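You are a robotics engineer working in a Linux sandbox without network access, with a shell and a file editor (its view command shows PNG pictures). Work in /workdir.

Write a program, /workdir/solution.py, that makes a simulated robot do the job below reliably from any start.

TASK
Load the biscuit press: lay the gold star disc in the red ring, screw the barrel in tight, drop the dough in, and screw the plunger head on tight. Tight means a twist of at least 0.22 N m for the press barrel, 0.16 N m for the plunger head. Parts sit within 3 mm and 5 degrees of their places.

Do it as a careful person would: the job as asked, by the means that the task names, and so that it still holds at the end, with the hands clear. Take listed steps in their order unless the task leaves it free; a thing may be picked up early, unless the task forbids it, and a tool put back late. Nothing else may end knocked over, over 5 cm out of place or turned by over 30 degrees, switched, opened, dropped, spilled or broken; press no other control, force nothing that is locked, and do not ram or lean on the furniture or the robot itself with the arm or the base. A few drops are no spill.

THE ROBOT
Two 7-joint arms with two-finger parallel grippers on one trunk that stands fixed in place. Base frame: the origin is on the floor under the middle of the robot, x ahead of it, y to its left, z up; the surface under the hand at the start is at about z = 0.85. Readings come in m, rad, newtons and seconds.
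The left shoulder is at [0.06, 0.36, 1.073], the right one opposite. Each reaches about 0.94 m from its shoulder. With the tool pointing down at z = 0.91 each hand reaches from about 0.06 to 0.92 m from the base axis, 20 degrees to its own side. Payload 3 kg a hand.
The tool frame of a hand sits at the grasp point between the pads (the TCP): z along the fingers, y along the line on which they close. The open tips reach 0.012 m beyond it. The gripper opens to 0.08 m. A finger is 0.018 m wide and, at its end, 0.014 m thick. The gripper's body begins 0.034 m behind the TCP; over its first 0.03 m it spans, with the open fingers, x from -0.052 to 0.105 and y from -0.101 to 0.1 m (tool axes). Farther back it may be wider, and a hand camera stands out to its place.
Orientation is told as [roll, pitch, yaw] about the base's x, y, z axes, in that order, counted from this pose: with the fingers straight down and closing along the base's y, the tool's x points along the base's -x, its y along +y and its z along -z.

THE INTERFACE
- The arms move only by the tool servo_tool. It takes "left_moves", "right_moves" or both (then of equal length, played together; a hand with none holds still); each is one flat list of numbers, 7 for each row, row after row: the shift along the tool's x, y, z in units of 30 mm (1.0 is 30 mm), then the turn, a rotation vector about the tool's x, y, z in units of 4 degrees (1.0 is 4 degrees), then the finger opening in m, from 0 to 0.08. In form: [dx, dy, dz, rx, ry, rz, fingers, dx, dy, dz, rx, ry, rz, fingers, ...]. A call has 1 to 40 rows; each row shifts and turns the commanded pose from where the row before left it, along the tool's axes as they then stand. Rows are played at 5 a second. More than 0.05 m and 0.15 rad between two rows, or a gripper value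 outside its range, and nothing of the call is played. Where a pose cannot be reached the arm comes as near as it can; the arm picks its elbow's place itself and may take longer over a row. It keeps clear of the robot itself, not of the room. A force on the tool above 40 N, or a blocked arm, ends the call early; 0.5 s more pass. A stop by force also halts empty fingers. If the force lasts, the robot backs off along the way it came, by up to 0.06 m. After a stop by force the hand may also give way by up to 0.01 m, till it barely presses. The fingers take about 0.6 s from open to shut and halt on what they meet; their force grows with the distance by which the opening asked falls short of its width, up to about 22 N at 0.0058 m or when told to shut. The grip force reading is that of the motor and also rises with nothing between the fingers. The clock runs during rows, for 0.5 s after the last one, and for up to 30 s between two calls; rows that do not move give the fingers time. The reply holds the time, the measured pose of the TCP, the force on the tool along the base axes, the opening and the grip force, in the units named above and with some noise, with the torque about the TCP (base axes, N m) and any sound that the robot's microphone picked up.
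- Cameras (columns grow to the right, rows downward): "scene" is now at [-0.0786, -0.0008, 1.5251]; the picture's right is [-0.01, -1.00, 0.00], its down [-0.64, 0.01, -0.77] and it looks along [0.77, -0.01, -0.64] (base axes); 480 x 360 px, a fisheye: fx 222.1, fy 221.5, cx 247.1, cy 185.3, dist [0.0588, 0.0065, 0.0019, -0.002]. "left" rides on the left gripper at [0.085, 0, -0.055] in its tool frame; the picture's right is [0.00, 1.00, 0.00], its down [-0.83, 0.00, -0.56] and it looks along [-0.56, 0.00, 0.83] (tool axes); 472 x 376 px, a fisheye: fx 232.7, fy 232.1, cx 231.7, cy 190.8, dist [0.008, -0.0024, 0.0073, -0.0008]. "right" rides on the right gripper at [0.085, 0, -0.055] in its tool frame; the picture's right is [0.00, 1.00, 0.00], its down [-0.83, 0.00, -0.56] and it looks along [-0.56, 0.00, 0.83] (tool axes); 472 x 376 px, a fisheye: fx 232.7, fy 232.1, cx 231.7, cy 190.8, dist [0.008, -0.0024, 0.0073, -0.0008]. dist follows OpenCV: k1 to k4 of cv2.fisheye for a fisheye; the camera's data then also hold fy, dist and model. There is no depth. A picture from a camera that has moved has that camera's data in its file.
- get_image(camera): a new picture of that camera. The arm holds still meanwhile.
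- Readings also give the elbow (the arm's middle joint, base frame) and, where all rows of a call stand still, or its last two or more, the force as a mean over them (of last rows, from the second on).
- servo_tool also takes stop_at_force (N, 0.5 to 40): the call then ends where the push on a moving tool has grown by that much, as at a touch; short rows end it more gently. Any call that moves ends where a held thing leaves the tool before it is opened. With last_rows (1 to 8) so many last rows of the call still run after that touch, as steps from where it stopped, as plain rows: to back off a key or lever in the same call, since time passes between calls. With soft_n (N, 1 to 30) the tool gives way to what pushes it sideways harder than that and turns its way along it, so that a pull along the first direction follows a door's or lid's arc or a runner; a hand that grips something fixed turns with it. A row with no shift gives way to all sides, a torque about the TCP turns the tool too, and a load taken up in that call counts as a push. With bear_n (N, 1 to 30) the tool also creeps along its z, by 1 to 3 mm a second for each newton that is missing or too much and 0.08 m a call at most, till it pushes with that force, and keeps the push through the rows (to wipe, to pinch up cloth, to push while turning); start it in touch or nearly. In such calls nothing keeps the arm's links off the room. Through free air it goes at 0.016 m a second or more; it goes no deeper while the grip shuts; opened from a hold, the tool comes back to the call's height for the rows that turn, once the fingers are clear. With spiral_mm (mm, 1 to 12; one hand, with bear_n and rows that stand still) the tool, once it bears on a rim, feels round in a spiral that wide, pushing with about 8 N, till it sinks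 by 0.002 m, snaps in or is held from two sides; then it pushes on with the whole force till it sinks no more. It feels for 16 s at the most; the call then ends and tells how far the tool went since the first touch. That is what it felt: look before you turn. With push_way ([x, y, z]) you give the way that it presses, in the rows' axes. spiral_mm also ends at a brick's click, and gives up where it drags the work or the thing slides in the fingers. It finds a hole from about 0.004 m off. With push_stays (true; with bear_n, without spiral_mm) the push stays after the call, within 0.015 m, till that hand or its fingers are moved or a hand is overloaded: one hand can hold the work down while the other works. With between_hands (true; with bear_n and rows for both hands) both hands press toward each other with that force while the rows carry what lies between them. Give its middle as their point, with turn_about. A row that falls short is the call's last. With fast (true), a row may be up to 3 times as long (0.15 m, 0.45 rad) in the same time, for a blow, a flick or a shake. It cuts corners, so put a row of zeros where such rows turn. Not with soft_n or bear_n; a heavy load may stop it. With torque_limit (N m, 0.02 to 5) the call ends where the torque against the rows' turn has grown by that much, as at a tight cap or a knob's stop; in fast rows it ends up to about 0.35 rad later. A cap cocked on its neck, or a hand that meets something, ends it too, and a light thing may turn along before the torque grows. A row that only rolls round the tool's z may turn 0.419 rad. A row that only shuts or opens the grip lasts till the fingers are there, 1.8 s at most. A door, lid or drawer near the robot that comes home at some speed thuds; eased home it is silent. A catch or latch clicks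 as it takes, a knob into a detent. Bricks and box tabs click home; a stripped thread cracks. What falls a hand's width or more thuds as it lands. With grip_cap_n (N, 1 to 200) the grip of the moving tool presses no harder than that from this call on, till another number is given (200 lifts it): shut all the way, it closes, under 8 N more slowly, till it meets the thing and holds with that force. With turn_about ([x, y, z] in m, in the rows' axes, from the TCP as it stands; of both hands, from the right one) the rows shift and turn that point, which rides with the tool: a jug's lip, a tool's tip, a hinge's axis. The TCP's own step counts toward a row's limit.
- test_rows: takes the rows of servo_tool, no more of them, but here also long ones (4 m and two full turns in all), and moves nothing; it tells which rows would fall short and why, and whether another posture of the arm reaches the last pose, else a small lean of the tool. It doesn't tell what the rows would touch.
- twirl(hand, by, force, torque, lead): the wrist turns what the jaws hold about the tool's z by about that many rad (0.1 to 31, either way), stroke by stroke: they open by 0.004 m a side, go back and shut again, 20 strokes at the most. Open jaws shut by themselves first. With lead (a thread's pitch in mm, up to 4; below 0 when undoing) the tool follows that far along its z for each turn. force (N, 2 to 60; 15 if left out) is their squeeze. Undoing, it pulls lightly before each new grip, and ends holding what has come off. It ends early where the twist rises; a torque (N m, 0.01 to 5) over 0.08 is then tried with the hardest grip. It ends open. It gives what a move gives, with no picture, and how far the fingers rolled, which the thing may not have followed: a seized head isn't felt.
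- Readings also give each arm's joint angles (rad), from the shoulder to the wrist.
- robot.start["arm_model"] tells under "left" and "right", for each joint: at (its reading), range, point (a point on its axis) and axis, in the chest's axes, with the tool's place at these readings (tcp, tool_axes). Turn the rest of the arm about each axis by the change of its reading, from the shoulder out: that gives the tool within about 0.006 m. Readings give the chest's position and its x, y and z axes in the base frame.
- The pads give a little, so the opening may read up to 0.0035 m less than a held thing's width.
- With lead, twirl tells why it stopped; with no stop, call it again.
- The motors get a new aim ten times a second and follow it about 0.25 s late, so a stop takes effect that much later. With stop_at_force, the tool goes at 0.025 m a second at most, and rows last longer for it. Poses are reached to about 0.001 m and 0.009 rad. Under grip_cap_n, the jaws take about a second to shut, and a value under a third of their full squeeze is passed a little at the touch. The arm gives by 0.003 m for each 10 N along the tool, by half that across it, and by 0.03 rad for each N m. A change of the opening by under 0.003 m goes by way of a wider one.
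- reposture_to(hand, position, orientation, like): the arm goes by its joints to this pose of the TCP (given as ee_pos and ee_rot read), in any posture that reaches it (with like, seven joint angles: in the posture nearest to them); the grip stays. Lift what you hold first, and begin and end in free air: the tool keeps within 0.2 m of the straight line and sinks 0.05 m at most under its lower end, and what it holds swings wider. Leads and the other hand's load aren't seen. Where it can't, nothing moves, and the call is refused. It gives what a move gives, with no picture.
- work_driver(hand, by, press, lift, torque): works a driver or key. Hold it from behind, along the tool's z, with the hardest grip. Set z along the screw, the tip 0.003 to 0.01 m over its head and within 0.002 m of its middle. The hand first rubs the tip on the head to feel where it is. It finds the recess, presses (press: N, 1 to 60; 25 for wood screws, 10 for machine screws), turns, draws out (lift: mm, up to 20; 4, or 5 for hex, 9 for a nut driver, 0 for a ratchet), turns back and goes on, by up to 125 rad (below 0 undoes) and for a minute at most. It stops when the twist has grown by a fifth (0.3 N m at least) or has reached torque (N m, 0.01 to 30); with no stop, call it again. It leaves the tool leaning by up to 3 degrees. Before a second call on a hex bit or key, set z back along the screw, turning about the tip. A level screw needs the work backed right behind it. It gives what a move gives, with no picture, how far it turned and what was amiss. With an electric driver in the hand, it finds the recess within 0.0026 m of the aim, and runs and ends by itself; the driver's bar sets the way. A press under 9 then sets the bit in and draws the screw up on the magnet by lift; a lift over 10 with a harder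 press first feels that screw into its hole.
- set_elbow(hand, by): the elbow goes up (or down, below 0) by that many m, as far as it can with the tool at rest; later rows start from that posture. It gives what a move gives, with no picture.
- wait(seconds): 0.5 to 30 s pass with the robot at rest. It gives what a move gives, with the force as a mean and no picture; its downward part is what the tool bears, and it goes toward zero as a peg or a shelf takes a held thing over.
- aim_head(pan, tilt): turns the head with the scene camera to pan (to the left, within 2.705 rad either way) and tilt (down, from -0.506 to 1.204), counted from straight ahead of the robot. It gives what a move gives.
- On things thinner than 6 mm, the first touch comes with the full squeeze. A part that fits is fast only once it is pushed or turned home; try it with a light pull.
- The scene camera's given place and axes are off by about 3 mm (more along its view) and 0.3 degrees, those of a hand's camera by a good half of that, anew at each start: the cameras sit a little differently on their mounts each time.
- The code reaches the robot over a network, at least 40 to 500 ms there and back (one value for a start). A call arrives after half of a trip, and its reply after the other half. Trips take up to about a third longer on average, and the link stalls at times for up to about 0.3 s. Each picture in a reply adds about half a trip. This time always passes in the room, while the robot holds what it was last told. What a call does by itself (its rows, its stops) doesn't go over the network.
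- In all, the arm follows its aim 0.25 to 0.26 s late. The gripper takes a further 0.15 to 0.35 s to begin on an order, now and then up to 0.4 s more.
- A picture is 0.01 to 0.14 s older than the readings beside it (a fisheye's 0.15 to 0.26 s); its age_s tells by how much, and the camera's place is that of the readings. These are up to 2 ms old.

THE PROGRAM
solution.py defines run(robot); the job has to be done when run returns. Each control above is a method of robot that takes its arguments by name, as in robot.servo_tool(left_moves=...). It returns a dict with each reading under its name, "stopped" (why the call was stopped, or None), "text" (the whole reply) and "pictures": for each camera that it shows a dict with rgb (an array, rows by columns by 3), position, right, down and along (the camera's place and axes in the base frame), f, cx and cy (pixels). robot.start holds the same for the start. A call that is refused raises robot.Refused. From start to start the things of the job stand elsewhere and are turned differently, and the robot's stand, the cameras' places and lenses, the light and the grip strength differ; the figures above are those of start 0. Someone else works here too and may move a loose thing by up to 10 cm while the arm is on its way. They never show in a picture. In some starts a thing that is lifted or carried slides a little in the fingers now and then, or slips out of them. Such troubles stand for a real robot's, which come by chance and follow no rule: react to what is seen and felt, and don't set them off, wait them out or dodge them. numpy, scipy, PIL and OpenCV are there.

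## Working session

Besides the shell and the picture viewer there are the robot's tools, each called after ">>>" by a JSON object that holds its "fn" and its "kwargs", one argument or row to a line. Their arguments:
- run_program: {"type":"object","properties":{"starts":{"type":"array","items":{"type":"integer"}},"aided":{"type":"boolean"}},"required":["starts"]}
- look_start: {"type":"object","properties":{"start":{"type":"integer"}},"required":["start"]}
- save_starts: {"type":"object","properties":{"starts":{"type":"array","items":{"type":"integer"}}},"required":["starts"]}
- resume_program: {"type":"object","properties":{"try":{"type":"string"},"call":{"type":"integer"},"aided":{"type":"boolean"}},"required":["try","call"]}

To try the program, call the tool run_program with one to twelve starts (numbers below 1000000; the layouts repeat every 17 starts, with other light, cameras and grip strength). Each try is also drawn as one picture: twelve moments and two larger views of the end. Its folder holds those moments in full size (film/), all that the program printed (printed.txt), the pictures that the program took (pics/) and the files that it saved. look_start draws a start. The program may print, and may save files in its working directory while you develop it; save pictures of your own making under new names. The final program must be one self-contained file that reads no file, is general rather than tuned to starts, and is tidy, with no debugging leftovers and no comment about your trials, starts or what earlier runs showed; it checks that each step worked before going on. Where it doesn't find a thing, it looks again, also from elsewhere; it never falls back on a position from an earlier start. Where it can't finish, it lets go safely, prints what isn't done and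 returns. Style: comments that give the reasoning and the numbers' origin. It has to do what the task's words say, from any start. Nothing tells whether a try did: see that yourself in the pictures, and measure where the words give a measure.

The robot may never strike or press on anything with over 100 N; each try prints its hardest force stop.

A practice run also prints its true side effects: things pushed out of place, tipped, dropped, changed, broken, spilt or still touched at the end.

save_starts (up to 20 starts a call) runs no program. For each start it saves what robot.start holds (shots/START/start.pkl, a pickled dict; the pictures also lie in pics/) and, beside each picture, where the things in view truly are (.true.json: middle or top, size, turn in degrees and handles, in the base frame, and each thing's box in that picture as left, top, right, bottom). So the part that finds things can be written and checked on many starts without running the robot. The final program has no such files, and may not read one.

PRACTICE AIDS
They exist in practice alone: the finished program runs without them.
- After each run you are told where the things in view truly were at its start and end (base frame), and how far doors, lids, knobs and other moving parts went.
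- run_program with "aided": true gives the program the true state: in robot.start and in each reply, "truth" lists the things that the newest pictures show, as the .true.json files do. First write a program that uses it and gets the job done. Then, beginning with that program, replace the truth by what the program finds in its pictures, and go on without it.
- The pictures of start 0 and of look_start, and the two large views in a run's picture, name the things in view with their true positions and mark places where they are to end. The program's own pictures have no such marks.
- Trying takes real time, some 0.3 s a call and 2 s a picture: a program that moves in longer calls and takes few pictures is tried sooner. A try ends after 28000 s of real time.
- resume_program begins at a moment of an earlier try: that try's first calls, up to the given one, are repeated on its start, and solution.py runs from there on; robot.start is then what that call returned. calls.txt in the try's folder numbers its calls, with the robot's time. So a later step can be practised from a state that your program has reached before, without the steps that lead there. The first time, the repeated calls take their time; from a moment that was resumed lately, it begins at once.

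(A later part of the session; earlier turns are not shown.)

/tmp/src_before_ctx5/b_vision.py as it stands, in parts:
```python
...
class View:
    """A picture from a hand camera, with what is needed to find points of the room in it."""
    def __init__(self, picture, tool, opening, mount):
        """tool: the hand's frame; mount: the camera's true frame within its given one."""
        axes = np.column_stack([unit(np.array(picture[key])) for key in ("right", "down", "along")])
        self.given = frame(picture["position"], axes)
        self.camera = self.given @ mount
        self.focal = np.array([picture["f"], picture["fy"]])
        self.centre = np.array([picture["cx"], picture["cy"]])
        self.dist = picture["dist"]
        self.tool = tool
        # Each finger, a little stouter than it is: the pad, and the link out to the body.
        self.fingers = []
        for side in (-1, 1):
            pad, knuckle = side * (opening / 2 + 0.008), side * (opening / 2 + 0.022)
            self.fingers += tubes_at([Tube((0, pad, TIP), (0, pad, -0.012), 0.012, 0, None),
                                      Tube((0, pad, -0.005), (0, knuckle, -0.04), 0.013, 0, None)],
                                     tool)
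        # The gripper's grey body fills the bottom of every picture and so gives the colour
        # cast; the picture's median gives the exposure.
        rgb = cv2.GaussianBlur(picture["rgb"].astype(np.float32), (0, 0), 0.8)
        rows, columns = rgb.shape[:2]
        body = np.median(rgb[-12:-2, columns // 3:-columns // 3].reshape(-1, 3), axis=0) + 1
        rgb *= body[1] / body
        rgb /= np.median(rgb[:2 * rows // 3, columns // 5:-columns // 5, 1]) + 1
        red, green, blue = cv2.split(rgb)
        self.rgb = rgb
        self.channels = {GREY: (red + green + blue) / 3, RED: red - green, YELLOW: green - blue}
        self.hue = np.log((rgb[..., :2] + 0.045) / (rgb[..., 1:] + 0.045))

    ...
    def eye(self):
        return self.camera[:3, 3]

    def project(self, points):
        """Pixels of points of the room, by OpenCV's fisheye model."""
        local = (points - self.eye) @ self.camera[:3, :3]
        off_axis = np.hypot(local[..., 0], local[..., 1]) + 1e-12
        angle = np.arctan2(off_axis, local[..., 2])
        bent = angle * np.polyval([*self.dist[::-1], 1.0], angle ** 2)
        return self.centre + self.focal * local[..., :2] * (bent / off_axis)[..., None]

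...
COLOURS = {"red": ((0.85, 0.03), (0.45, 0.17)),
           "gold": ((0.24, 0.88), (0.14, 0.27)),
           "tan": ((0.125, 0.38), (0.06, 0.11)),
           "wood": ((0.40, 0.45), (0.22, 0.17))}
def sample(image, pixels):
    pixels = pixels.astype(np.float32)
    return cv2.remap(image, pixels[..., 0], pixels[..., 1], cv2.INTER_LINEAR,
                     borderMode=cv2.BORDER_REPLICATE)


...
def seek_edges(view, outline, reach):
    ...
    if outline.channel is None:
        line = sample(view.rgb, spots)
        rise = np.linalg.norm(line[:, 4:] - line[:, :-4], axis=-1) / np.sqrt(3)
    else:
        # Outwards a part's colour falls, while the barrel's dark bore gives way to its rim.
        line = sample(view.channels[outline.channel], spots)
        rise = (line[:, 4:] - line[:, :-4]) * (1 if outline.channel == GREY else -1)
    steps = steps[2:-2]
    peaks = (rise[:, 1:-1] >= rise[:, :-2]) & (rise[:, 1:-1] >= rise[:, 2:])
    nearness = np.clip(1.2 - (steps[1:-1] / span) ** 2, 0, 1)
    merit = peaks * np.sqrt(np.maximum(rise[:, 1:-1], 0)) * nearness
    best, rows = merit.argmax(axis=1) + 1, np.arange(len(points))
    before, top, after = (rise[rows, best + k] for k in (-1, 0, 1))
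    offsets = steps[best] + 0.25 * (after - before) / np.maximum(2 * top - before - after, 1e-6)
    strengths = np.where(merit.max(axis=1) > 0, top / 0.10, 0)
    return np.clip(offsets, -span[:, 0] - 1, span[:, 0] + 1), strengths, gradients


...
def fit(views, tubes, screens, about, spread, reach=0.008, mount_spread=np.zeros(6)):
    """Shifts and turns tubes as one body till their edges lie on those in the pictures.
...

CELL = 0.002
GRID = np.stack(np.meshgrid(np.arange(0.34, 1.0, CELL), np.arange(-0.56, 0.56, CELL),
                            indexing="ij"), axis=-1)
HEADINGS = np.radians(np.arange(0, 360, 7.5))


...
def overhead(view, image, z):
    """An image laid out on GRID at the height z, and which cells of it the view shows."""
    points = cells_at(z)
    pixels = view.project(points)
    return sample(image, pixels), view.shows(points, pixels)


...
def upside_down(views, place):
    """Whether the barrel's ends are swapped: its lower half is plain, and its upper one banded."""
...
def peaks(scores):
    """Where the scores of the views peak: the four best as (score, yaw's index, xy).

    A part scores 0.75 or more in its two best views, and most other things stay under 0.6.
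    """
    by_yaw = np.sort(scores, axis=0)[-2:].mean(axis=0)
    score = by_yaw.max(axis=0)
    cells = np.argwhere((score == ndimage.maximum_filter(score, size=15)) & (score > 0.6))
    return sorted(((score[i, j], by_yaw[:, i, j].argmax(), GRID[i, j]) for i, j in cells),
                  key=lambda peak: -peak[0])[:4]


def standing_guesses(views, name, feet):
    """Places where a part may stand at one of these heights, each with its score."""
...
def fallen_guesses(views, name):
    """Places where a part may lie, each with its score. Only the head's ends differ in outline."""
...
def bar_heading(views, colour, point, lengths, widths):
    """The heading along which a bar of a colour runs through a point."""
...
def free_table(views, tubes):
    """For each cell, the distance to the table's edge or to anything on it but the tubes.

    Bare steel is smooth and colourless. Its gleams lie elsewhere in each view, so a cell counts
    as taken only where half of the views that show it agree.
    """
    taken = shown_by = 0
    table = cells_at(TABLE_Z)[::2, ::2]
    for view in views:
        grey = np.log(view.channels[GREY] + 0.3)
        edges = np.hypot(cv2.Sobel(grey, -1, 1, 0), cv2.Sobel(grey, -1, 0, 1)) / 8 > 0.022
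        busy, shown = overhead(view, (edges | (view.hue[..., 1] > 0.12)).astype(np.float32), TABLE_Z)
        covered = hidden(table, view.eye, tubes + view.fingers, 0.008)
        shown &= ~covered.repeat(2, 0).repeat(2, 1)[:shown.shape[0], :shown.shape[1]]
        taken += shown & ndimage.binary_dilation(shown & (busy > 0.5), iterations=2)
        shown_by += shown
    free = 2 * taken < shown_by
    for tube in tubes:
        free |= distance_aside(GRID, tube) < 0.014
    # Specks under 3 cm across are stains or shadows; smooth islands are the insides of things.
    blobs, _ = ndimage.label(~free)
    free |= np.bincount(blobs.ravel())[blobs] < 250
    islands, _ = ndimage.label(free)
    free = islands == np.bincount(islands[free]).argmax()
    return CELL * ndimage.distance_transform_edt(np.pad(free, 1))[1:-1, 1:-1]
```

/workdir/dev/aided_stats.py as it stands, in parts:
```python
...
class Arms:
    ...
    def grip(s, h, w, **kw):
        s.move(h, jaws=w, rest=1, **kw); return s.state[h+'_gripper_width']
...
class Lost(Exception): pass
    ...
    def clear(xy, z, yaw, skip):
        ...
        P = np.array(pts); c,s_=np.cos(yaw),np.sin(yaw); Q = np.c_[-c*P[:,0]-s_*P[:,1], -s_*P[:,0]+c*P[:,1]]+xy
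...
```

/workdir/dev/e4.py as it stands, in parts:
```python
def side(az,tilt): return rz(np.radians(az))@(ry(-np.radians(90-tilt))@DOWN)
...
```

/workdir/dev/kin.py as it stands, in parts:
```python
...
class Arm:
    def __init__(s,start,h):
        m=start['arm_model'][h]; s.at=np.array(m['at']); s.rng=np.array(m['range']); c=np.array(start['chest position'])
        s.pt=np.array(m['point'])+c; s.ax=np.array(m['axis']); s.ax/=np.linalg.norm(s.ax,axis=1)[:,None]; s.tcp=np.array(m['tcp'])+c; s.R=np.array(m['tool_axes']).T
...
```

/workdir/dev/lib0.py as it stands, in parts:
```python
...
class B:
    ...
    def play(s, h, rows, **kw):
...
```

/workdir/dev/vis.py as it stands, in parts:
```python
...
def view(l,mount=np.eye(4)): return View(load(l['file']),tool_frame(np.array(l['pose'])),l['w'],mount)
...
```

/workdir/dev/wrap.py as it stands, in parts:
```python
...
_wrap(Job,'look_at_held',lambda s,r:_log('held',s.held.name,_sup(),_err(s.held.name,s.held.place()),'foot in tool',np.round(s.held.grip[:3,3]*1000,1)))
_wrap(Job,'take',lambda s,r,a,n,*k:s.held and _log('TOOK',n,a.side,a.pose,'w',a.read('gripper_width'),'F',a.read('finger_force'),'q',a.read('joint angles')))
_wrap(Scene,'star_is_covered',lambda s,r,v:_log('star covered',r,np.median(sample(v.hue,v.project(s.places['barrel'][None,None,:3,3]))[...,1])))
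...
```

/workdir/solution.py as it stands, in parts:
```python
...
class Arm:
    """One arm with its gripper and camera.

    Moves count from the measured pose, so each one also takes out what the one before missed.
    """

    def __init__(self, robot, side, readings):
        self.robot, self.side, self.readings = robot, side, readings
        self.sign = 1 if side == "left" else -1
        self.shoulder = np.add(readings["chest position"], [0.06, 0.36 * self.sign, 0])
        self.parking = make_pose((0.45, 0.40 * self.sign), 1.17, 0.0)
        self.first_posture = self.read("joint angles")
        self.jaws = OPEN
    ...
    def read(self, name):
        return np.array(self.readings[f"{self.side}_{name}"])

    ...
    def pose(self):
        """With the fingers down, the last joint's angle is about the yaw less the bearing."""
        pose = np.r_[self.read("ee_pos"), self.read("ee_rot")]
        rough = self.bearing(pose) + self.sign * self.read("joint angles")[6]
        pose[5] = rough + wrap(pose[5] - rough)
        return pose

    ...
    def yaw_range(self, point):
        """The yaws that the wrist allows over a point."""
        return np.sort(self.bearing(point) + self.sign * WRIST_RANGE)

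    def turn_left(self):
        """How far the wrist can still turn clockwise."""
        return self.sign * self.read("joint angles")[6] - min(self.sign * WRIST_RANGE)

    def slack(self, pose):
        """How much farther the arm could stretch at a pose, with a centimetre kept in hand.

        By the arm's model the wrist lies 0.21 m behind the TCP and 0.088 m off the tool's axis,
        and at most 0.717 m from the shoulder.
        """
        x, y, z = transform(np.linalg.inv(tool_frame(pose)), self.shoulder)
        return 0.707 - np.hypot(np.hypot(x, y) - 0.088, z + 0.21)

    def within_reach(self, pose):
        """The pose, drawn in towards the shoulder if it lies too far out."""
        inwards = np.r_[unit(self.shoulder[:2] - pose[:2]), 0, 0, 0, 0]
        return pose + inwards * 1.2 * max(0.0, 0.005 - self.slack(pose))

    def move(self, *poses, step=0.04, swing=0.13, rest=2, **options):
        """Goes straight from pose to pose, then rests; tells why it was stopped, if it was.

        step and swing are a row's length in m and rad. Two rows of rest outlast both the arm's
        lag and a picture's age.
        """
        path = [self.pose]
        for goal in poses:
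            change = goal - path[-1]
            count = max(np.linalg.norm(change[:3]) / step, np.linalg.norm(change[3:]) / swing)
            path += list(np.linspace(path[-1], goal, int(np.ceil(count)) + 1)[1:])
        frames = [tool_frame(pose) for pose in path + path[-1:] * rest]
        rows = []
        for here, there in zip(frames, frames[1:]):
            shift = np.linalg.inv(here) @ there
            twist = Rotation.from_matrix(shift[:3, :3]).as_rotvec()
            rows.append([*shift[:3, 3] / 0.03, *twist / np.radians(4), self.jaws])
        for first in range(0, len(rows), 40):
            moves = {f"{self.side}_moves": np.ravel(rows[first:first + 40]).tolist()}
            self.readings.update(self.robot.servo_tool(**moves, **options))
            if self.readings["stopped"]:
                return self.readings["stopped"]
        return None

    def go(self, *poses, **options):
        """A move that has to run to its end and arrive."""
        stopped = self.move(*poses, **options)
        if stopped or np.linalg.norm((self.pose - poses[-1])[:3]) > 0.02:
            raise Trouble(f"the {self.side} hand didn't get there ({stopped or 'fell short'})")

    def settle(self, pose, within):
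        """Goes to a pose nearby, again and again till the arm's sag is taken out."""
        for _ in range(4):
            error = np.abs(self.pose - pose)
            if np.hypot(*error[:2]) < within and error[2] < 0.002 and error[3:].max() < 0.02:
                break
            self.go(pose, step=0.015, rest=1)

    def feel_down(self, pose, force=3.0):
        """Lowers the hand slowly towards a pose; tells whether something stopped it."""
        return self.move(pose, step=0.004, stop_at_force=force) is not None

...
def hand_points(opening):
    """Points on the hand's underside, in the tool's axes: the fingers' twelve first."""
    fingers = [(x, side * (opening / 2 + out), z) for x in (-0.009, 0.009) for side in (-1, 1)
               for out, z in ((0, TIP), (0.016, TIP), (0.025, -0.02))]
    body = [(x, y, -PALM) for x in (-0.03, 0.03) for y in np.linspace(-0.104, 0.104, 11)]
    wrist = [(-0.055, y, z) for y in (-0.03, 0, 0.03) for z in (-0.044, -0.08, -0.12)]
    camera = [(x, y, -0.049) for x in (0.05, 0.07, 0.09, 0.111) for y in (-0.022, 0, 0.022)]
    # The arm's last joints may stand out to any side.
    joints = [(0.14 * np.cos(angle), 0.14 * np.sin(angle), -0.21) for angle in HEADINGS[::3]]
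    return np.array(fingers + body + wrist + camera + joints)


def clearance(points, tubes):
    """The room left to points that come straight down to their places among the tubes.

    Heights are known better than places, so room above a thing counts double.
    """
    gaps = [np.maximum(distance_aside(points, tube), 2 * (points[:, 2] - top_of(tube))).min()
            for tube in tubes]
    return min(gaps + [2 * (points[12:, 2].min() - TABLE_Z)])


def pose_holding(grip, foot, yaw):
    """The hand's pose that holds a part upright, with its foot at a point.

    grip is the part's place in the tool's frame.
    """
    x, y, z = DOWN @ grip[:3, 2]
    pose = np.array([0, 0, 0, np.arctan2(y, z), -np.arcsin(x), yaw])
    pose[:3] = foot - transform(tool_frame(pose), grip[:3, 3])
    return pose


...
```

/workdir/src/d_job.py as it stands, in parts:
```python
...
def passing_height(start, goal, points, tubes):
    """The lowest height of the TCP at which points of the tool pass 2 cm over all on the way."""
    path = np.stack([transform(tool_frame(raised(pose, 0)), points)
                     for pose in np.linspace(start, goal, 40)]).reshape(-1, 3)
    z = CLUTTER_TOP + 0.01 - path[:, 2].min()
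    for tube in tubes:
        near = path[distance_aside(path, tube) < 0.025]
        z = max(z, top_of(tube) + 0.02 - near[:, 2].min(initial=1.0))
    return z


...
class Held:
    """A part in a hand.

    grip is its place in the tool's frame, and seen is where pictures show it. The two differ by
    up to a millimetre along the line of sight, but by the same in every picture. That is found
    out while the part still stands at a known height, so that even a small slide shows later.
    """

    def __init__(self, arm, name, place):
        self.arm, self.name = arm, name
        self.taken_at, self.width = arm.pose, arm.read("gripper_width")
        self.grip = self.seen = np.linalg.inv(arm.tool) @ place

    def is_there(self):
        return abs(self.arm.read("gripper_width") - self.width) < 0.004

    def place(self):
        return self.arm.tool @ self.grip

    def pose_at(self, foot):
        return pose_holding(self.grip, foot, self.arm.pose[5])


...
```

```bash
cd /workdir && for r in 027_start45 027_start43 025_start30; do grep -n "twist\|SCREWED\|before stroke\|torque" runs/$r/log.txt | cut -c1-330; echo; done | head -90
```

```text
58: 89  193.9    before stroke rel b-r 125 h-b 303
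59: 90  201.8 twist 4.96 12 {'swing': 0.14, 'limit': 0.12} False [ 0.7031 -0.0015  0.9484] q7 1.515 F [ 1.5  1.5 11.4] T 0.01
62:102  227.6    before stroke rel b-r 206 h-b 227
63:103  235.5 twist 4.97 12 {'swing': 0.14, 'limit': 0.12} False [ 0.7046 -0.003   0.9467] q7 1.513 F [-1.   0.5 12.4] T -0.01
66:114  260.2    before stroke rel b-r 285 h-b 152
67:115  268.1 twist 4.98 12 {'swing': 0.14, 'limit': 0.12} False [ 0.7051 -0.0019  0.9439] q7 1.518 F [ 0.8  0.7 10.8] T -0.02
70:127  293.2    before stroke rel b-r 4 h-b 77
71:128  300.9       | stopped in row 34 (right hand): the torque grew by the amount asked; the commanded pose is now the measured one
72:128  300.9 twist 4.98 12 {'swing': 0.14, 'limit': 0.12} True [ 0.7072 -0.0062  0.9433] q7 1.14 F [0.1 0.1 0. ] T 0.03
75:140  326.1    before stroke rel b-r 121 h-b 340
76:144  331.1       | stopped in row 3 (right hand): the torque grew by the amount asked; the commanded pose is now the measured one
77:144  331.1 twist 4.19 28 {'swing': 0.07, 'limit': 0.29700000000000004} True [ 0.712  -0.0044  0.9432] q7 -3.037 F [ 0.8 -0.6  1.1] T 0.03
78:148  336.5       | stopped in row 5 (right hand): the torque grew by the amount asked; the commanded pose is now the measured one
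79:148  336.5 twist 0.40 28 {'swing': 0.07, 'limit': 0.29700000000000004} True [ 0.7144 -0.0009  0.9415] q7 -2.8 F [-0.7  0.5  1.2] T 0.02
80:152  341.3       | stopped in row 3 (right hand): the torque grew by the amount asked; the commanded pose is now the measured one
81:152  341.3 twist 0.40 28 {'swing': 0.07, 'limit': 0.29700000000000004} True [0.7181 0.0012 0.9413] q7 -2.653 F [-0.9 -0.3  0.8] T 0.01
83:156  345.7 SCREWED barrel rel b-r 118 h-b 11
125:212  461.1 SCREWED head rel b-r 118 h-b 37
147:246  526.5    before stroke rel b-r 118 h-b 90
148:247  533.5 twist 4.25 10 {'swing': 0.14, 'limit': 0.12} False [0.7165 0.0014 1.0707] q7 -3.129 F [ 1.4 -1.3  8.6] T 0.0
151:255  550.3    before stroke rel b-r 118 h-b 208
152:256  555.7 twist 3.18 10 {'swing': 0.14, 'limit': 0.12} False [0.7159 0.0018 1.0687] q7 -3.173 F [ 1.7 -1.7 11.3] T 0.03
155:264  572.9    before stroke rel b-r 117 h-b 28
156:265  578.2 twist 3.15 10 {'swing': 0.14, 'limit': 0.12} False [0.7156 0.0006 1.0666] q7 -3.173 F [ 0.3 -0.9 10.5] T 0.02
159:273  595.2    before stroke rel b-r 117 h-b 211
160:274  600.5 twist 3.15 10 {'swing': 0.14, 'limit': 0.12} False [ 0.715  -0.0004  1.0662] q7 -3.176 F [ 2. -2. 10.] T -0.01
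163:284  619.4    before stroke rel b-r 117 h-b 33
164:285  624.7 twist 3.13 10 {'swing': 0.14, 'limit': 0.12} False [ 0.7149 -0.0009  1.0636] q7 -3.166 F [ 2.4 -2.5  9.4] T -0.02
167:293  641.7    before stroke rel b-r 117 h-b 215
168:297  653.6       | stopped in row 34 (left hand): the torque grew by the amount asked; the commanded pose is now the measured one
169:297  653.6 twist 2.34 22 {'swing': 0.07, 'limit': 0.21600000000000003} True [ 0.7153 -0.0014  1.0625] q7 -2.26 F [-0.4 -0.5  0.1] T -0.03
170:301  658.5       | stopped in row 3 (left hand): the torque grew by the amount asked; the commanded pose is now the measured one
171:301  658.5 twist 0.40 22 {'swing': 0.07, 'limit': 0.21600000000000003} True [ 0.7153 -0.0015  1.0623] q7 -2.396 F [ 0.2 -0.6  2.2] T 0.03
172:305  663.5       | stopped in row 3 (left hand): the torque grew by the amount asked; the commanded pose is now the measured one
173:305  663.5 twist 0.40 22 {'swing': 0.07, 'limit': 0.21600000000000003} True [ 0.7168 -0.0036  1.062 ] q7 -2.548 F [ 0.  -0.1  1. ] T -0.02
175:309  667.6 SCREWED head rel b-r 117 h-b 93

52: 86  173.6    before stroke rel b-r 271 h-b 333
53: 87  181.8 twist 5.29 12 {'swing': 0.14, 'limit': 0.12} False [0.6519 0.0404 0.949 ] q7 -2.995 F [-2.7 -2.4 13.5] T -0.01
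56: 99  206.9    before stroke rel b-r 341 h-b 276
57:100  215.2 twist 5.26 12 {'swing': 0.14, 'limit': 0.12} False [0.6529 0.0436 0.9462] q7 -2.99 F [-4.8  1.2 13.3] T 0.01
60:111  238.8    before stroke rel b-r 42 h-b 217
61:112  247.0 twist 5.23 12 {'swing': 0.14, 'limit': 0.12} False [0.6545 0.0428 0.9433] q7 -2.967 F [-1.2  3.  13.1] T -0.04
64:124  271.1    before stroke rel b-r 104 h-b 157
65:125  274.7 twist 2.10 12 {'swing': 0.14, 'limit': 0.12} False [0.6538 0.0428 0.9433] q7 -0.04 F [-1.1  2.1 10. ] T -0.02
68:135  292.6    before stroke rel b-r 344 h-b 277
69:139  301.4       | stopped in row 23 (left hand): the torque grew by the amount asked; the commanded pose is now the measured one
70:139  301.4 twist 4.42 28 {'swing': 0.07, 'limit': 0.29700000000000004} True [0.6574 0.0409 0.9407] q7 0.489 F [0.7 0.5 0.5] T -0.01
71:143  306.2       | stopped in row 4 (left hand): the torque grew by the amount asked; the commanded pose is now the measured one
72:143  306.2 twist 0.40 28 {'swing': 0.07, 'limit': 0.29700000000000004} True [0.6581 0.0381 0.9408] q7 0.288 F [-0.6  1.   1.1] T -0.02
73:147  310.6       | stopped in row 3 (left hand): the torque grew by the amount asked; the commanded pose is now the measured one
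74:147  310.6 twist 0.40 28 {'swing': 0.07, 'limit': 0.29700000000000004} True [0.6612 0.0361 0.9408] q7 0.159 F [1.  1.4 3.3] T 0.0
76:151  314.6 SCREWED barrel rel b-r 265 h-b 23
117:209  424.1 SCREWED head rel b-r 264 h-b 69
139:247  489.2    before stroke rel b-r 264 h-b 122
140:248  496.5 twist 4.56 10 {'swing': 0.14, 'limit': 0.12} False [0.6606 0.0355 1.0693] q7 -3.087 F [ 1.4 -1.5  9.1] T 0.02
143:256  512.2    before stroke rel b-r 264 h-b 222
144:257  517.5 twist 3.17 10 {'swing': 0.14, 'limit': 0.12} False [0.6618 0.0362 1.0674] q7 -3.135 F [-1.4  1.1  9.8] T 0.02
147:265  533.2    before stroke rel b-r 265 h-b 44
148:266  538.4 twist 3.11 10 {'swing': 0.14, 'limit': 0.12} False [0.6619 0.0363 1.0667] q7 -3.131 F [ 0.9 -0.7 10.5] T -0.04
151:275  555.3    before stroke rel b-r 264 h-b 227
152:276  560.5 twist 3.10 10 {'swing': 0.14, 'limit': 0.12} False [0.6616 0.0358 1.064 ] q7 -3.129 F [ 3.  -0.8  8.1] T 0.04
155:284  576.7    before stroke rel b-r 264 h-b 52
156:285  581.9 twist 3.12 10 {'swing': 0.14, 'limit': 0.12} False [0.6622 0.0361 1.064 ] q7 -3.128 F [-2.2  1.5  8.8] T -0.01
159:293  597.7    before stroke rel b-r 265 h-b 234
160:297  607.5       | stopped in row 28 (left hand): the torque grew by the amount asked; the commanded pose is now the measured one
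161:297  607.5 twist 2.31 22 {'swing': 0.07, 'limit': 0.21600000000000003} True [0.6642 0.0363 1.0616] q7 -1.941 F [-0.4 -0.1  1. ] T 0.02
162:301  611.9       | stopped in row 3 (left hand): the torque grew by the amount asked; the commanded pose is now the measured one
163:301  611.9 twist 0.40 22 {'swing': 0.07, 'limit': 0.21600000000000003} True [0.6654 0.0355 1.0592] q7 -2.063 F [ 1.3 -0.2  0.2] T 0.0
164:305  616.7       | stopped in row 4 (left hand): the torque grew by the amount asked; the commanded pose is now the measured one
165:305  616.7 twist 0.40 22 {'swing': 0.07, 'limit': 0.21600000000000003} True [0.6661 0.0335 1.0582] q7 -2.225 F [0.4 0.9 0.1] T -0.02
167:309  620.7 SCREWED head rel b-r 264 h-b 128

50: 84  200.5    before stroke rel b-r 290 h-b 149
51: 85  208.7 twist 5.10 12 {'swing': 0.14, 'limit': 0.12} False [ 0.5611 -0.1568  0.9552] q7 1.742 F [ 2.7  2.2 12.2] T 0.03
54: 94  231.1    before stroke rel b-r 4 h-b 81
55: 95  239.2 twist 5.11 12 {'swing': 0.14, 'limit': 0.12} False [ 0.5611 -0.1575  0.9495] q7 1.721 F [-0.1  0.5 11.8] T 0.0
58:104  261.5    before stroke rel b-r 76 h-b 14
59:105  269.6 twist 5.10 12 {'swing': 0.14, 'limit': 0.12} False [ 0.561  -0.1586  0.9503] q7 1.696 F [-1.2 -1.3 14.1] T 0.01
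62:114  291.8    before stroke rel b-r 146 h-b 305
63:115  298.1 twist 3.87 12 {'swing': 0.14, 'limit': 0.12} False [ 0.5623 -0.157   0.9473] q7 0.48 F [-2.   1.4 11.7] T 0.06
66:124  318.8    before stroke rel b-r 290 h-b 167
69:128  323.9 twist 4.29 28 {'swing': 0.07, 'limit': 0.29700000000000004} False [ 0.5666 -0.1567  0.9424] q7 -3.138 F [-1.4  0.1 -0.3] T -0.01
72:136  337.8    before stroke rel b-r 285 h-b 176
73:140  342.9       | stopped in row 4 (right hand): the torque grew by the amount asked; the commanded pose is now the measured one
74:140  342.9 twist 4.29 28 {'swing': 0.07, 'limit': 0.29700000000000004} True [ 0.5672 -0.1548  0.9454] q7 -3.182 F [0.  0.  0.5] T -0.02
75:144  348.0       | stopped in row 4 (right hand): the torque grew by the amount asked; the commanded pose is now the measured one
76:144  348.0 twist 0.40 28 {'swing': 0.07, 'limit': 0.29700000000000004} True [ 0.5698 -0.1535  0.9438] q7 -2.971 F [-0.6 -0.2  1. ] T 0.01
77:148  352.8       | stopped in row 3 (right hand): the torque grew by the amount asked; the commanded pose is now the measured one
78:148  352.8 twist 0.40 28 {'swing': 0.07, 'limit': 0.29700000000000004} True [ 0.5741 -0.1519  0.9417] q7 -2.824 F [0.  0.9 0.8] T -0.01
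```

```bash
cd /workdir && cat > src/a_base.py <<'E'
"""Load a biscuit press: disc into the ring, barrel in, dough in, plunger head on.

The hand cameras find the parts by fitting models of them, made of tubes, to the edges in the
pictures. One hand works at a time. The press stays on the table, whose friction takes up the
twist while the hand bears down on the part that it screws in. Whenever a check fails, the table
is surveyed afresh and the work goes on from what is then seen.

A hand's pose is [x, y, z, roll, pitch, yaw], with the yaw counted on past half a turn, because
the wrist has ends. A part's place is a 4 x 4 frame at the middle of its foot, z up its axis.
"""
from collections import namedtuple
from functools import partial
from itertools import product

import cv2
import numpy as np
from scipy import ndimage
from scipy.spatial.transform import Rotation

UP = np.array([0.0, 0.0, 1.0])
HEADINGS = np.radians(np.arange(0, 360, 7.5))

# From the robot's description.
DOWN = np.diag([-1.0, 1.0, -1.0])   # the tool's axes with the fingers straight down
TABLE_Z = 0.85
TIP = 0.012                         # the fingertips reach this far beyond the TCP
PALM = 0.034                        # the gripper's body begins this far behind it
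OPEN = 0.08

# The parts' sizes in m, measured on the parts.
RADIUS = {"ring": 0.033, "disc": 0.0275, "barrel": 0.0275, "dough": 0.021, "head": 0.033}
HEIGHT = {"ring": 0.027, "disc": 0.003, "barrel": 0.110, "dough": 0.070, "head": 0.105}

# Their looks, as tubes that end a little short where an edge is rounded or chamfered. A tube's
# edges are sought in the picture channel that it names; one without a channel only hides things.
GREY, RED, YELLOW = range(3)
Tube = namedtuple("Tube", "start end radius bore channel")
SHAPES = {
    "ring": [Tube((0, 0, 0.001), (0, 0, 0.0275), 0.0327, 0.0295, RED)],
    "disc": [Tube((0, 0, 0.0005), (0, 0, 0.0033), 0.0271, 0, YELLOW)],
    "barrel": [Tube((0, 0, 0.0015), (0, 0, 0.110), 0.0276, 0.0251, GREY),
               Tube((0, 0, 0.050), (0, 0, 0.088), 0.029, 0, GREY)],           # fluted grip
    "dough": [Tube((0, 0, 0.003), (0, 0, 0.0675), 0.0208, 0, YELLOW)],
    "head": [Tube((0, 0, 0.0012), (0, 0, 0.018), 0.0325, 0, RED),             # cap
             Tube((0, 0, 0.020), (0, 0, 0.091), 0.004, 0, None),              # rod
             Tube((-0.029, 0, 0.099), (0.029, 0, 0.099), 0.0065, 0, RED)],    # handle
}
# The disc stand, round the star disc's post: the other two discs, and its board, 0.01 m thick.
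STAND = [Tube((-0.072, 0, 0.022), (-0.072, 0, 0.025), 0.0275, 0, None),
         Tube((0.072, 0, 0.022), (0.072, 0, 0.025), 0.0275, 0, None),
         Tube((-0.09, 0, -0.022), (0.09, 0, -0.022), 0.032, 0, None)]
# How a fallen part lies: its foot's height and its tilt. The head rests on its cap and handle.
LYING = {"barrel": (0.028, np.pi / 2), "dough": (0.021, np.pi / 2), "head": (0.0364, 1.873)}

POST_TOP = TABLE_Z + 0.022          # where a disc lies on the stand
LEDGE = TABLE_Z + 0.012             # where it lies in the ring
CLUTTER_TOP = TABLE_Z + 0.062       # the mixing bowl, the tallest thing near that is no part

# Both threads are right-handed. They meet with the upper part 3 mm inside the lower one, and are
# home after three turns.
BASE = {"disc": "ring", "barrel": "ring", "dough": "barrel", "head": "barrel"}
LEAD_IN = 0.003
PITCH = 0.003
HOME = {"barrel": LEDGE + 0.003, "head": LEDGE + 0.101}     # the height of the foot when tight


class Trouble(Exception):
    """A step went wrong in a way that a fresh look and a new attempt may mend."""


def best(options):
    """Of tuples that begin with a mark, the one with the highest."""
    return max(options, key=lambda option: option[0])


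def unit(vectors):
    return vectors / (np.linalg.norm(vectors, axis=-1, keepdims=True) + 1e-12)


def wrap(angle, period=2 * np.pi):
    return (angle + period / 2) % period - period / 2


def turn(rotvec):
    return Rotation.from_rotvec(rotvec).as_matrix()


def frame(origin, axes=np.eye(3)):
    matrix = np.eye(4)
    matrix[:3, :3], matrix[:3, 3] = axes, origin
    return matrix


def transform(matrix, points):
    return np.asarray(points) @ matrix[:3, :3].T + matrix[:3, 3]


def tool_frame(pose):
    return frame(pose[:3], Rotation.from_euler("xyz", pose[3:]).as_matrix() @ DOWN)


def make_pose(xy, z, yaw, pitch=0.0):
    return np.array([xy[0], xy[1], z, 0.0, pitch, yaw])


def raised(pose, z):
    return np.r_[pose[:2], z, pose[3:]]


def shifted(pose, offset):
    return np.r_[pose[:3] + offset, pose[3:]]


def standing(xy, z=TABLE_Z, yaw=0.0):
    return frame([xy[0], xy[1], z], turn(yaw * UP))


def lying(name, xy, yaw):
    """The place of a fallen part with its middle over xy, its top towards yaw and its x level."""
    height, angle = LYING[name]
    axes = Rotation.from_euler("ZYZ", [yaw, angle, np.pi / 2]).as_matrix()
    return frame(np.r_[xy - axes[:2, 2] * HEIGHT[name] / 2, TABLE_Z + height], axes)


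def heading(vector):
    return np.arctan2(vector[1], vector[0])


def tilt(place):
    return np.arccos(np.clip(place[2, 2], -1, 1))


def fallen(place):
    return tilt(place) > np.pi / 4


def apart(place, other):
    """The distance between two places, seen from above."""
    return np.linalg.norm((place - other)[:2, 3])


def circle(name, angles):
    """Points round a part's foot, in its own frame."""
    return RADIUS[name] * np.column_stack([np.cos(angles), np.sin(angles), 0 * angles])


def tubes_at(shape, place):
    """The tubes of a shape in the base frame."""
    return [tube._replace(start=transform(place, tube.start), end=transform(place, tube.end))
            for tube in shape]


def top_of(tube):
    level = np.linalg.norm(unit(tube.end - tube.start)[:2])
    return max(tube.start[2], tube.end[2]) + tube.radius * level


def distance_aside(points, tube):
    """How far points lie beside a tube, seen from above."""
    axis, offsets = (tube.end - tube.start)[:2], points[..., :2] - tube.start[:2]
    along = np.clip(offsets @ axis / (axis @ axis + 1e-12), 0, 1)
    return np.linalg.norm(offsets - along[..., None] * axis, axis=-1) - tube.radius
E
python - <<'E'
p='/workdir/src/b_vision.py'; s=open(p).read()
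def rep(a,b):
    global s
    assert s.count(a)==1,a
    s=s.replace(a,b)
rep('''            self.fingers += tubes_at([Tube((0, pad, TIP), (0, pad, -0.012), 0.012, 0, None),
                                      Tube((0, pad, -0.005), (0, knuckle, -0.04), 0.013, 0, None)],
                                     tool)
''','''            finger = [Tube((0, pad, TIP), (0, pad, -0.012), 0.012, 0, None),
                      Tube((0, pad, -0.005), (0, knuckle, -0.04), 0.013, 0, None)]
            self.fingers += tubes_at(finger, tool)
''')
rep('''    best, rows = merit.argmax(axis=1) + 1, np.arange(len(points))
    before, top, after = (rise[rows, best + k] for k in (-1, 0, 1))
    offsets = steps[best] + 0.25''','''    chosen, rows = merit.argmax(axis=1) + 1, np.arange(len(points))
    before, top, after = (rise[rows, chosen + k] for k in (-1, 0, 1))
    offsets = steps[chosen] + 0.25''')
rep('''    peaks = (rise[:, 1:-1] >= rise[:, :-2]) & (rise[:, 1:-1] >= rise[:, 2:])
''','''    crests = (rise[:, 1:-1] >= rise[:, :-2]) & (rise[:, 1:-1] >= rise[:, 2:])
''')
rep("merit = peaks * np.sqrt","merit = crests * np.sqrt")
rep('''HEADINGS = np.radians(np.arange(0, 360, 7.5))
''','')
rep('''CELL = 0.002
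GRID''','''# The cells of the table that either hand can reach.
CELL = 0.002
GRID''')
rep('''    A part scores 0.75 or more in its two best views, and most other things stay under 0.6.
''','''    Only the two best views count, since the part may be hidden in the others. A score of 0.6
    still lets it pass with a third of it in glare or shadow.
''')
rep('''        busy, shown = overhead(view, (edges | (view.hue[..., 1] > 0.12)).astype(np.float32), TABLE_Z)
''','''        coloured = view.hue[..., 1] > 0.12
        busy, shown = overhead(view, (edges | coloured).astype(np.float32), TABLE_Z)
''')
open(p,'w').write(s)
E
cat > src/b2_scene.py <<'E'


# ---------------------------------------------------------------------------------------------
# What is known of the table

class Scene:
    """Where the parts are, as far as the pictures have told."""

    def __init__(self):
        self.places = {}        # the parts that are in the open
        self.inside = set()     # the disc and the dough, once they are in the press
        self.stand = []         # the disc stand with the other two discs, as tubes
        self.free = None        # for each cell of GRID, the bare table round it

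    def tubes(self, names):
        return [tube for name in names for tube in tubes_at(SHAPES[name], self.places[name])]

    def tubes_except(self, names):
        return self.tubes(name for name in self.places if name not in names) + self.stand

    def on_press(self, name):
        """Whether a part is in or on its base. Side by side they would be 4 cm apart or more."""
        if name in self.inside:
            return True
        if name not in self.places or BASE[name] not in self.places:
            return False
        return apart(self.places[name], self.places[BASE[name]]) < 0.015

    def press(self):
        return ["ring"] + [name for name in HOME if self.on_press(name)]

    def line_up(self, name, xy, foot, turned=0.0):
        """Notes where a part on the press now is, and with it the parts under it."""
        self.places[name] = standing(xy, foot, heading(self.places[name][:, 0]) + turned)
        if name != "ring":
            self.line_up(BASE[name], xy, HOME.get(BASE[name], TABLE_Z))

    def depth_in_clutter(self, points, margin):
        """How far points hang below the clutter's top, or 0 if they are the margin beside it."""
        cells = (points[:, :2] - GRID[0, 0]) / CELL
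        room = ndimage.map_coordinates(self.free, cells.T, order=0)
        return np.maximum(CLUTTER_TOP - points[:, 2], 0) * (room < margin)

    # Checks on one picture

    def follow(self, view, names):
        """Brings the place of parts that stand together up to date; tells if they are there.

        What stands on the table can only have slid; anything else may be higher, lower or aslant.
        """
        place = self.places[names[0]]
        loose = abs(place[2, 3] - TABLE_Z) > 1e-6 or names == ["disc"]
        spread = [0.005, 0.005, 0.003 * loose, 0.03 * loose, 0.03 * loose,
                  0.1 * ("head" in names or fallen(place))]
        found = fit([view], self.tubes(names), self.tubes_except(names), frame(place[:3, 3]),
                    spread)
        # A fallen barrel shows no light rim, and its sides mirror the table.
        if found.support < (0.3 if fallen(place) else 0.45) or found.in_sight < 0.1:
            return False
        for name in names:
            self.places[name] = found.shift @ self.places[name]
        return True

    def gone(self, view):
        """The tall parts and the ring that should be in plain sight, and aren't."""
        missing = []
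        for name in sorted(set(self.places) - {"disc"}):
            found = fit([view], self.tubes([name]), self.tubes_except([name]), self.places[name],
                        [0.003, 0.003, 0, 0, 0, 0])
            if found.in_sight > 0.5 and found.support < 0.3:
                missing.append(name)
        return missing

    def disc_lies_flat(self, view):
        """Whether a close view shows the disc on the ring's ledge, where it has 2 mm of play."""
        flat = standing(self.places["ring"][:2, 3], LEDGE)
        found = fit([view], tubes_at(SHAPES["disc"], flat), self.tubes(["ring"]), flat,
                    [0.002, 0.002, 0.0005, 0, 0, 0], reach=0.004)
        return found.support > 0.8 and apart(found.shift @ flat, flat) < 0.0035

    def hanging_disc(self, view):
        """The place of a disc that has one edge on the ring's rim, if the view shows such a one.

        With its other edge in the ledge's hole, it is 5 mm off the axis and tilts by 0.4 rad.
        """
        hanging = frame((0.005, 0, 0.021), turn((0, -0.4, 0)))
        guesses = [(1.0, standing(self.places["ring"][:2, 3], yaw=yaw) @ hanging)
                   for yaw in HEADINGS[::4]]
        merit, place = self.best_guess([view], "disc", guesses)
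        return place if merit > 0.6 else None

    def star_is_covered(self, view):
        """From straight above, the star's hole shows the grey table, unless dough lies on it."""
        across = np.linspace(-0.002, 0.002, 5)
        hole = transform(self.places["barrel"], [[(x, y, 0) for x in across] for y in across])
        (_, tan), (_, stray) = COLOURS["tan"]
        return np.median(sample(view.hue, view.project(hole))[..., 1]) > tan - 1.2 * stray

    # Surveying

    def best_guess(self, views, name, guesses):
        """The guess that the edges bear out best, as its merit (1 at best) and the fitted place."""
        options = [(0.0, None)]
        for score, place in guesses:
            if name != "disc" and any(apart(other, place) < 0.03 for other in self.places.values()):
                continue
            aslant = 0.05 * (name == "disc" or fallen(place))
            spread = [0.006, 0.006, 0.004, aslant, aslant, 0.2 * (name == "head" or fallen(place))]
            found = fit(views, tubes_at(SHAPES[name], place), self.tubes(self.places),
                        frame(transform(place, HEIGHT[name] / 2 * UP)), spread)
            options.append((score * found.support, found.shift @ place))
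        return best(options)

    def search(self, views, name, feet):
        """Notes where a part stands at about one of these heights, or else where it lies.

        A merit of 0.25 is half of the score borne out by half of the edges; twice that is sure.
        """
        merit, place = self.best_guess(views, name, standing_guesses(views, name, feet))
        if merit < 0.5 and name in LYING:
            lies = self.best_guess(views, name, fallen_guesses(views, name))
            merit, place = best([(merit, place), lies])
        if merit < 0.25:
            return
        if abs(place[2, 3] - TABLE_Z) < 0.004 and name != "disc":
            place[2, 3] = TABLE_Z
        if name == "barrel" and fallen(place) and upside_down(views, place):
            place = place @ frame(HEIGHT[name] * UP, np.diag([1, -1, -1]))
        self.places[name] = place

    def survey(self, views):
        """Finds all parts afresh, from the top of the press down; gives those that are missing."""
        places = self.places = {}

        def on_top(name):
            place = places.get(name)
            return place is not None and not fallen(place) and place[2, 3] > HOME[name] - 0.004

        self.search(views, "head", [TABLE_Z, HOME["head"] + 0.005])
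        if on_top("head"):
            places["barrel"] = standing(places["head"][:2, 3], HOME["barrel"])
        else:
            self.search(views, "barrel", [TABLE_Z, HOME["barrel"] + 0.005])
        if on_top("barrel"):
            places["ring"] = standing(places["barrel"][:2, 3])
            self.inside.add("disc")
        else:
            self.inside.clear()
            self.search(views, "ring", [TABLE_Z])
            self.search(views, "disc", [POST_TOP, LEDGE, TABLE_Z])
        if "dough" not in self.inside:
            self.search(views, "dough", [TABLE_Z])
        if "disc" in places and not self.on_press("disc"):
            post = places["disc"][:3, 3]
            if abs(post[2] - POST_TOP) < 0.005:
                yaw = bar_heading(views, "wood", post - 0.01 * UP, np.arange(0.03, 0.1, 0.005),
                                  np.arange(-0.028, 0.03, 0.008))
                self.stand = tubes_at(STAND, standing(post, TABLE_Z, yaw))
        self.free = free_table(views, self.tubes(set(places) - {"disc"}))
        return [name for name in SHAPES if name not in places and name not in self.inside]
E
cat > src/c_motion.py <<'E'


# ---------------------------------------------------------------------------------------------
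# Moving an arm

WRIST_RANGE = np.array([-3.3, 1.8])     # of the last joint, about 0.3 rad short of its ends


class Arm:
    """One arm with its gripper and camera.

    Moves count from the measured pose, so each one also takes out what the one before missed.
    """

    def __init__(self, robot, side, readings):
        self.robot, self.side, self.readings = robot, side, readings
        self.sign = 1 if side == "left" else -1
        self.shoulder = np.add(readings["chest position"], [0.06, 0.36 * self.sign, 0])
        # Ahead of its own shoulder and 0.3 m over the table, it is out of the other hand's way.
        self.parking = make_pose((0.45, 0.40 * self.sign), 1.17, 0.0)
        self.first_posture = self.read("joint angles")
        self.jaws = OPEN
        self.mount = None       # the camera's true seat, once it has been measured

    def read(self, name):
        return np.array(self.readings[f"{self.side}_{name}"])

    @property
    def pose(self):
        """With the fingers down, the last joint's angle is about the yaw less the bearing."""
        pose = np.r_[self.read("ee_pos"), self.read("ee_rot")]
        rough = self.bearing(pose) + self.sign * self.read("joint angles")[6]
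        pose[5] = rough + wrap(pose[5] - rough)
        return pose

    @property
    def tool(self):
        return tool_frame(self.pose)

    def bearing(self, point):
        return heading(point[:2] - self.shoulder[:2])

    def yaw_range(self, point):
        """The yaws that the wrist allows over a point."""
        return np.sort(self.bearing(point) + self.sign * WRIST_RANGE)

    def yaws_at(self, point):
        return np.arange(*self.yaw_range(point), np.radians(10))

    def turn_in_hand(self):
        """How far the wrist can still turn clockwise."""
        return self.sign * self.read("joint angles")[6] - min(self.sign * WRIST_RANGE)

    def slack(self, pose):
        """How much farther the arm could stretch at a pose, with a centimetre kept in hand.

        By the arm's model the wrist lies 0.21 m behind the TCP and 0.088 m off the tool's axis,
        and at most 0.717 m from the shoulder.
        """
        x, y, z = transform(np.linalg.inv(tool_frame(pose)), self.shoulder)
        return 0.707 - np.hypot(np.hypot(x, y) - 0.088, z + 0.21)

    def within_reach(self, pose):
        """The pose, drawn in towards the shoulder if it lies too far out."""
        inwards = np.r_[unit(self.shoulder[:2] - pose[:2]), 0]
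        return shifted(pose, inwards * 1.2 * max(0.0, 0.005 - self.slack(pose)))

    def move(self, *poses, step=0.04, swing=0.13, rest=2, **options):
        """Goes straight from pose to pose, then rests; tells why it was stopped, if it was.

        step and swing are a row's length in m and rad. Two rows of rest outlast both the arm's
        lag and a picture's age.
        """
        path = [self.pose]
        for goal in poses:
            change = goal - path[-1]
            count = max(np.linalg.norm(change[:3]) / step, np.linalg.norm(change[3:]) / swing)
            path += list(np.linspace(path[-1], goal, int(np.ceil(count)) + 1)[1:])
        frames = [tool_frame(pose) for pose in path + path[-1:] * rest]
        rows = []
        for here, there in zip(frames, frames[1:]):
            shift = np.linalg.inv(here) @ there
            twist = Rotation.from_matrix(shift[:3, :3]).as_rotvec()
            rows.append([*shift[:3, 3] / 0.03, *twist / np.radians(4), self.jaws])
        for first in range(0, len(rows), 40):
            moves = {f"{self.side}_moves": np.ravel(rows[first:first + 40]).tolist()}
            self.readings.update(self.robot.servo_tool(**moves, **options))
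            if self.readings["stopped"]:
                return self.readings["stopped"]
        return None

    def go(self, *poses, **options):
        """A move that has to run to its end and arrive."""
        stopped = self.move(*poses, **options)
        if stopped or np.linalg.norm((self.pose - poses[-1])[:3]) > 0.02:
            raise Trouble(f"the {self.side} hand didn't get there ({stopped or 'fell short'})")

    def settle(self, pose, within):
        """Goes to a pose nearby, again and again till the arm's sag is taken out."""
        for _ in range(4):
            error = np.abs(self.pose - pose)
            if np.hypot(*error[:2]) < within and error[2] < 0.002 and error[3:].max() < 0.02:
                break
            self.go(pose, step=0.015, rest=1)

    def feel_down(self, pose, force=3.0):
        """Lowers the hand slowly towards a pose; tells whether something stopped it."""
        return self.move(pose, step=0.004, stop_at_force=force) is not None

    def twist(self, angle, press, swing, limit):
        """Turns the hand clockwise as it bears down; tells whether the twist rose to the limit."""
        stopped = self.move(self.pose - [0, 0, 0, 0, 0, angle], swing=swing, rest=0, bear_n=press,
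                            torque_limit=limit)
        return "torque grew" in (stopped or "")

    def ease_off(self):
        """Takes the push off, so that the hand doesn't spring forward when the jaws open."""
        self.move(rest=4, bear_n=1)

    def reset_elbow(self):
        """The elbow wanders as the hand goes about, which eats into the wrist's range."""
        if abs(self.read("joint angles")[2] - self.first_posture[2]) > 0.3:
            self.readings.update(self.robot.reposture_to(
                hand=self.side, position=self.read("ee_pos").tolist(),
                orientation=self.read("ee_rot").tolist(), like=self.first_posture.tolist()))

    def set_jaws(self, opening):
        self.jaws = min(opening, OPEN)
        self.move(rest=1)

    def look(self):
        picture = self.robot.get_image(camera=self.side)["pictures"][self.side]
        mount = np.eye(4) if self.mount is None else self.mount
        return View(picture, self.tool, self.read("gripper_width"), mount)


# ---------------------------------------------------------------------------------------------
# Keeping the hand clear of things

# Points on the hand's underside, in the tool's axes: the palm, the wrist, the camera, and the
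# arm's last joints, which may stand out to any side.
BODY = np.array(
    [(x, y, -PALM) for x in (-0.03, 0.03) for y in np.linspace(-0.104, 0.104, 11)]
    + [(-0.055, y, z) for y in (-0.03, 0, 0.03) for z in (-0.044, -0.08, -0.12)]
    + [(x, y, -0.049) for x in (0.05, 0.07, 0.09, 0.111) for y in (-0.022, 0, 0.022)]
    + [(0.14 * np.cos(angle), 0.14 * np.sin(angle), -0.21) for angle in HEADINGS[::3]])


def finger_points(opening):
    return np.array([(x, side * (opening / 2 + out), z) for x in (-0.009, 0.009) for side in (-1, 1)
                     for out, z in ((0, TIP), (0.016, TIP), (0.025, -0.02))])


def hand_points(opening):
    return np.vstack([finger_points(opening), BODY])


def clearance(points, tubes):
    """The room left to points that come straight down to their places among the tubes.

    Heights are known better than places, so room above a thing counts double.
    """
    gaps = [np.maximum(distance_aside(points, tube), 2 * (points[:, 2] - top_of(tube))).min()
            for tube in tubes]
    return min(gaps, default=np.inf)


def passing_height(start, goal, points, tubes):
    """The lowest height of the TCP at which points of the tool pass 2 cm over all on the way."""
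    path = np.vstack([transform(tool_frame(raised(pose, 0)), points)
                      for pose in np.linspace(start, goal, 40)])
    z = CLUTTER_TOP + 0.01 - path[:, 2].min()
    for tube in tubes:
        near = path[distance_aside(path, tube) < 0.025]
        z = max(z, top_of(tube) + 0.02 - near[:, 2].min(initial=1.0))
    return z


def pose_holding(grip, foot, yaw):
    """The hand's pose that holds a part upright, with its foot at a point.

    grip is the part's place in the tool's frame.
    """
    x, y, z = DOWN @ grip[:3, 2]
    pose = np.array([0, 0, 0, np.arctan2(y, z), -np.arcsin(x), yaw])
    return shifted(pose, foot - transform(tool_frame(pose), grip[:3, 3]))
E
cat src/d_job.py | sed -n '/def seat/,/def set_up/p'
```

```text
    def seat(self, name):
        """Where a part's foot is when the hand lets go of it on the press.

        A thread rests on its first turn. The disc and the dough have to drop the last bit. The
        fingertips stay 2 mm over the rim, which they would drag aside if they opened on it.
        """
        rim = transform(self.scene.places[BASE[name]], (0, 0, HEIGHT[BASE[name]]))
        if name in THREADS:
            return rim - LEAD_IN * UP
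        tips = HEIGHT[name] - DEPTH[name] - TIP
        if self.held:
            tips = transform(np.linalg.inv(self.held.grip), hand_points(WIDTH[name])[:12])[:, 2].min()
        return rim + (0.002 - tips) * UP

    def put_on(self, name):
        """Fetches a part and puts it in or on the press; gives the hand that did so."""
        if fallen(self.scene.places[name]):
            self.stand_up(name)
        press = [part for part in self.scene.press() if part != name]
        self.carry(self.pick(name, self.seat(name)))
        held, arm = self.held, self.held.arm
        hover = (0.005 + LEAD_IN * (name in THREADS)) * UP
        self.follow(self.look_at_held(), press)
        arm.go(held.pose_at(self.seat(name) + hover), step=0.015)
        self.follow(self.look_at_held(), press)
        seat = self.seat(name)
        arm.settle(held.pose_at(seat + hover), 0.0005)
        arm.feel_down(held.pose_at(seat - 0.008 * (name in THREADS) * UP))
        if held.place()[2, 3] > seat[2] + 0.01:
            raise Trouble(f"the {name} doesn't go into the {BASE[name]}")
        self.let_go()
        return arm

    # The steps

    def set_up(self):
```

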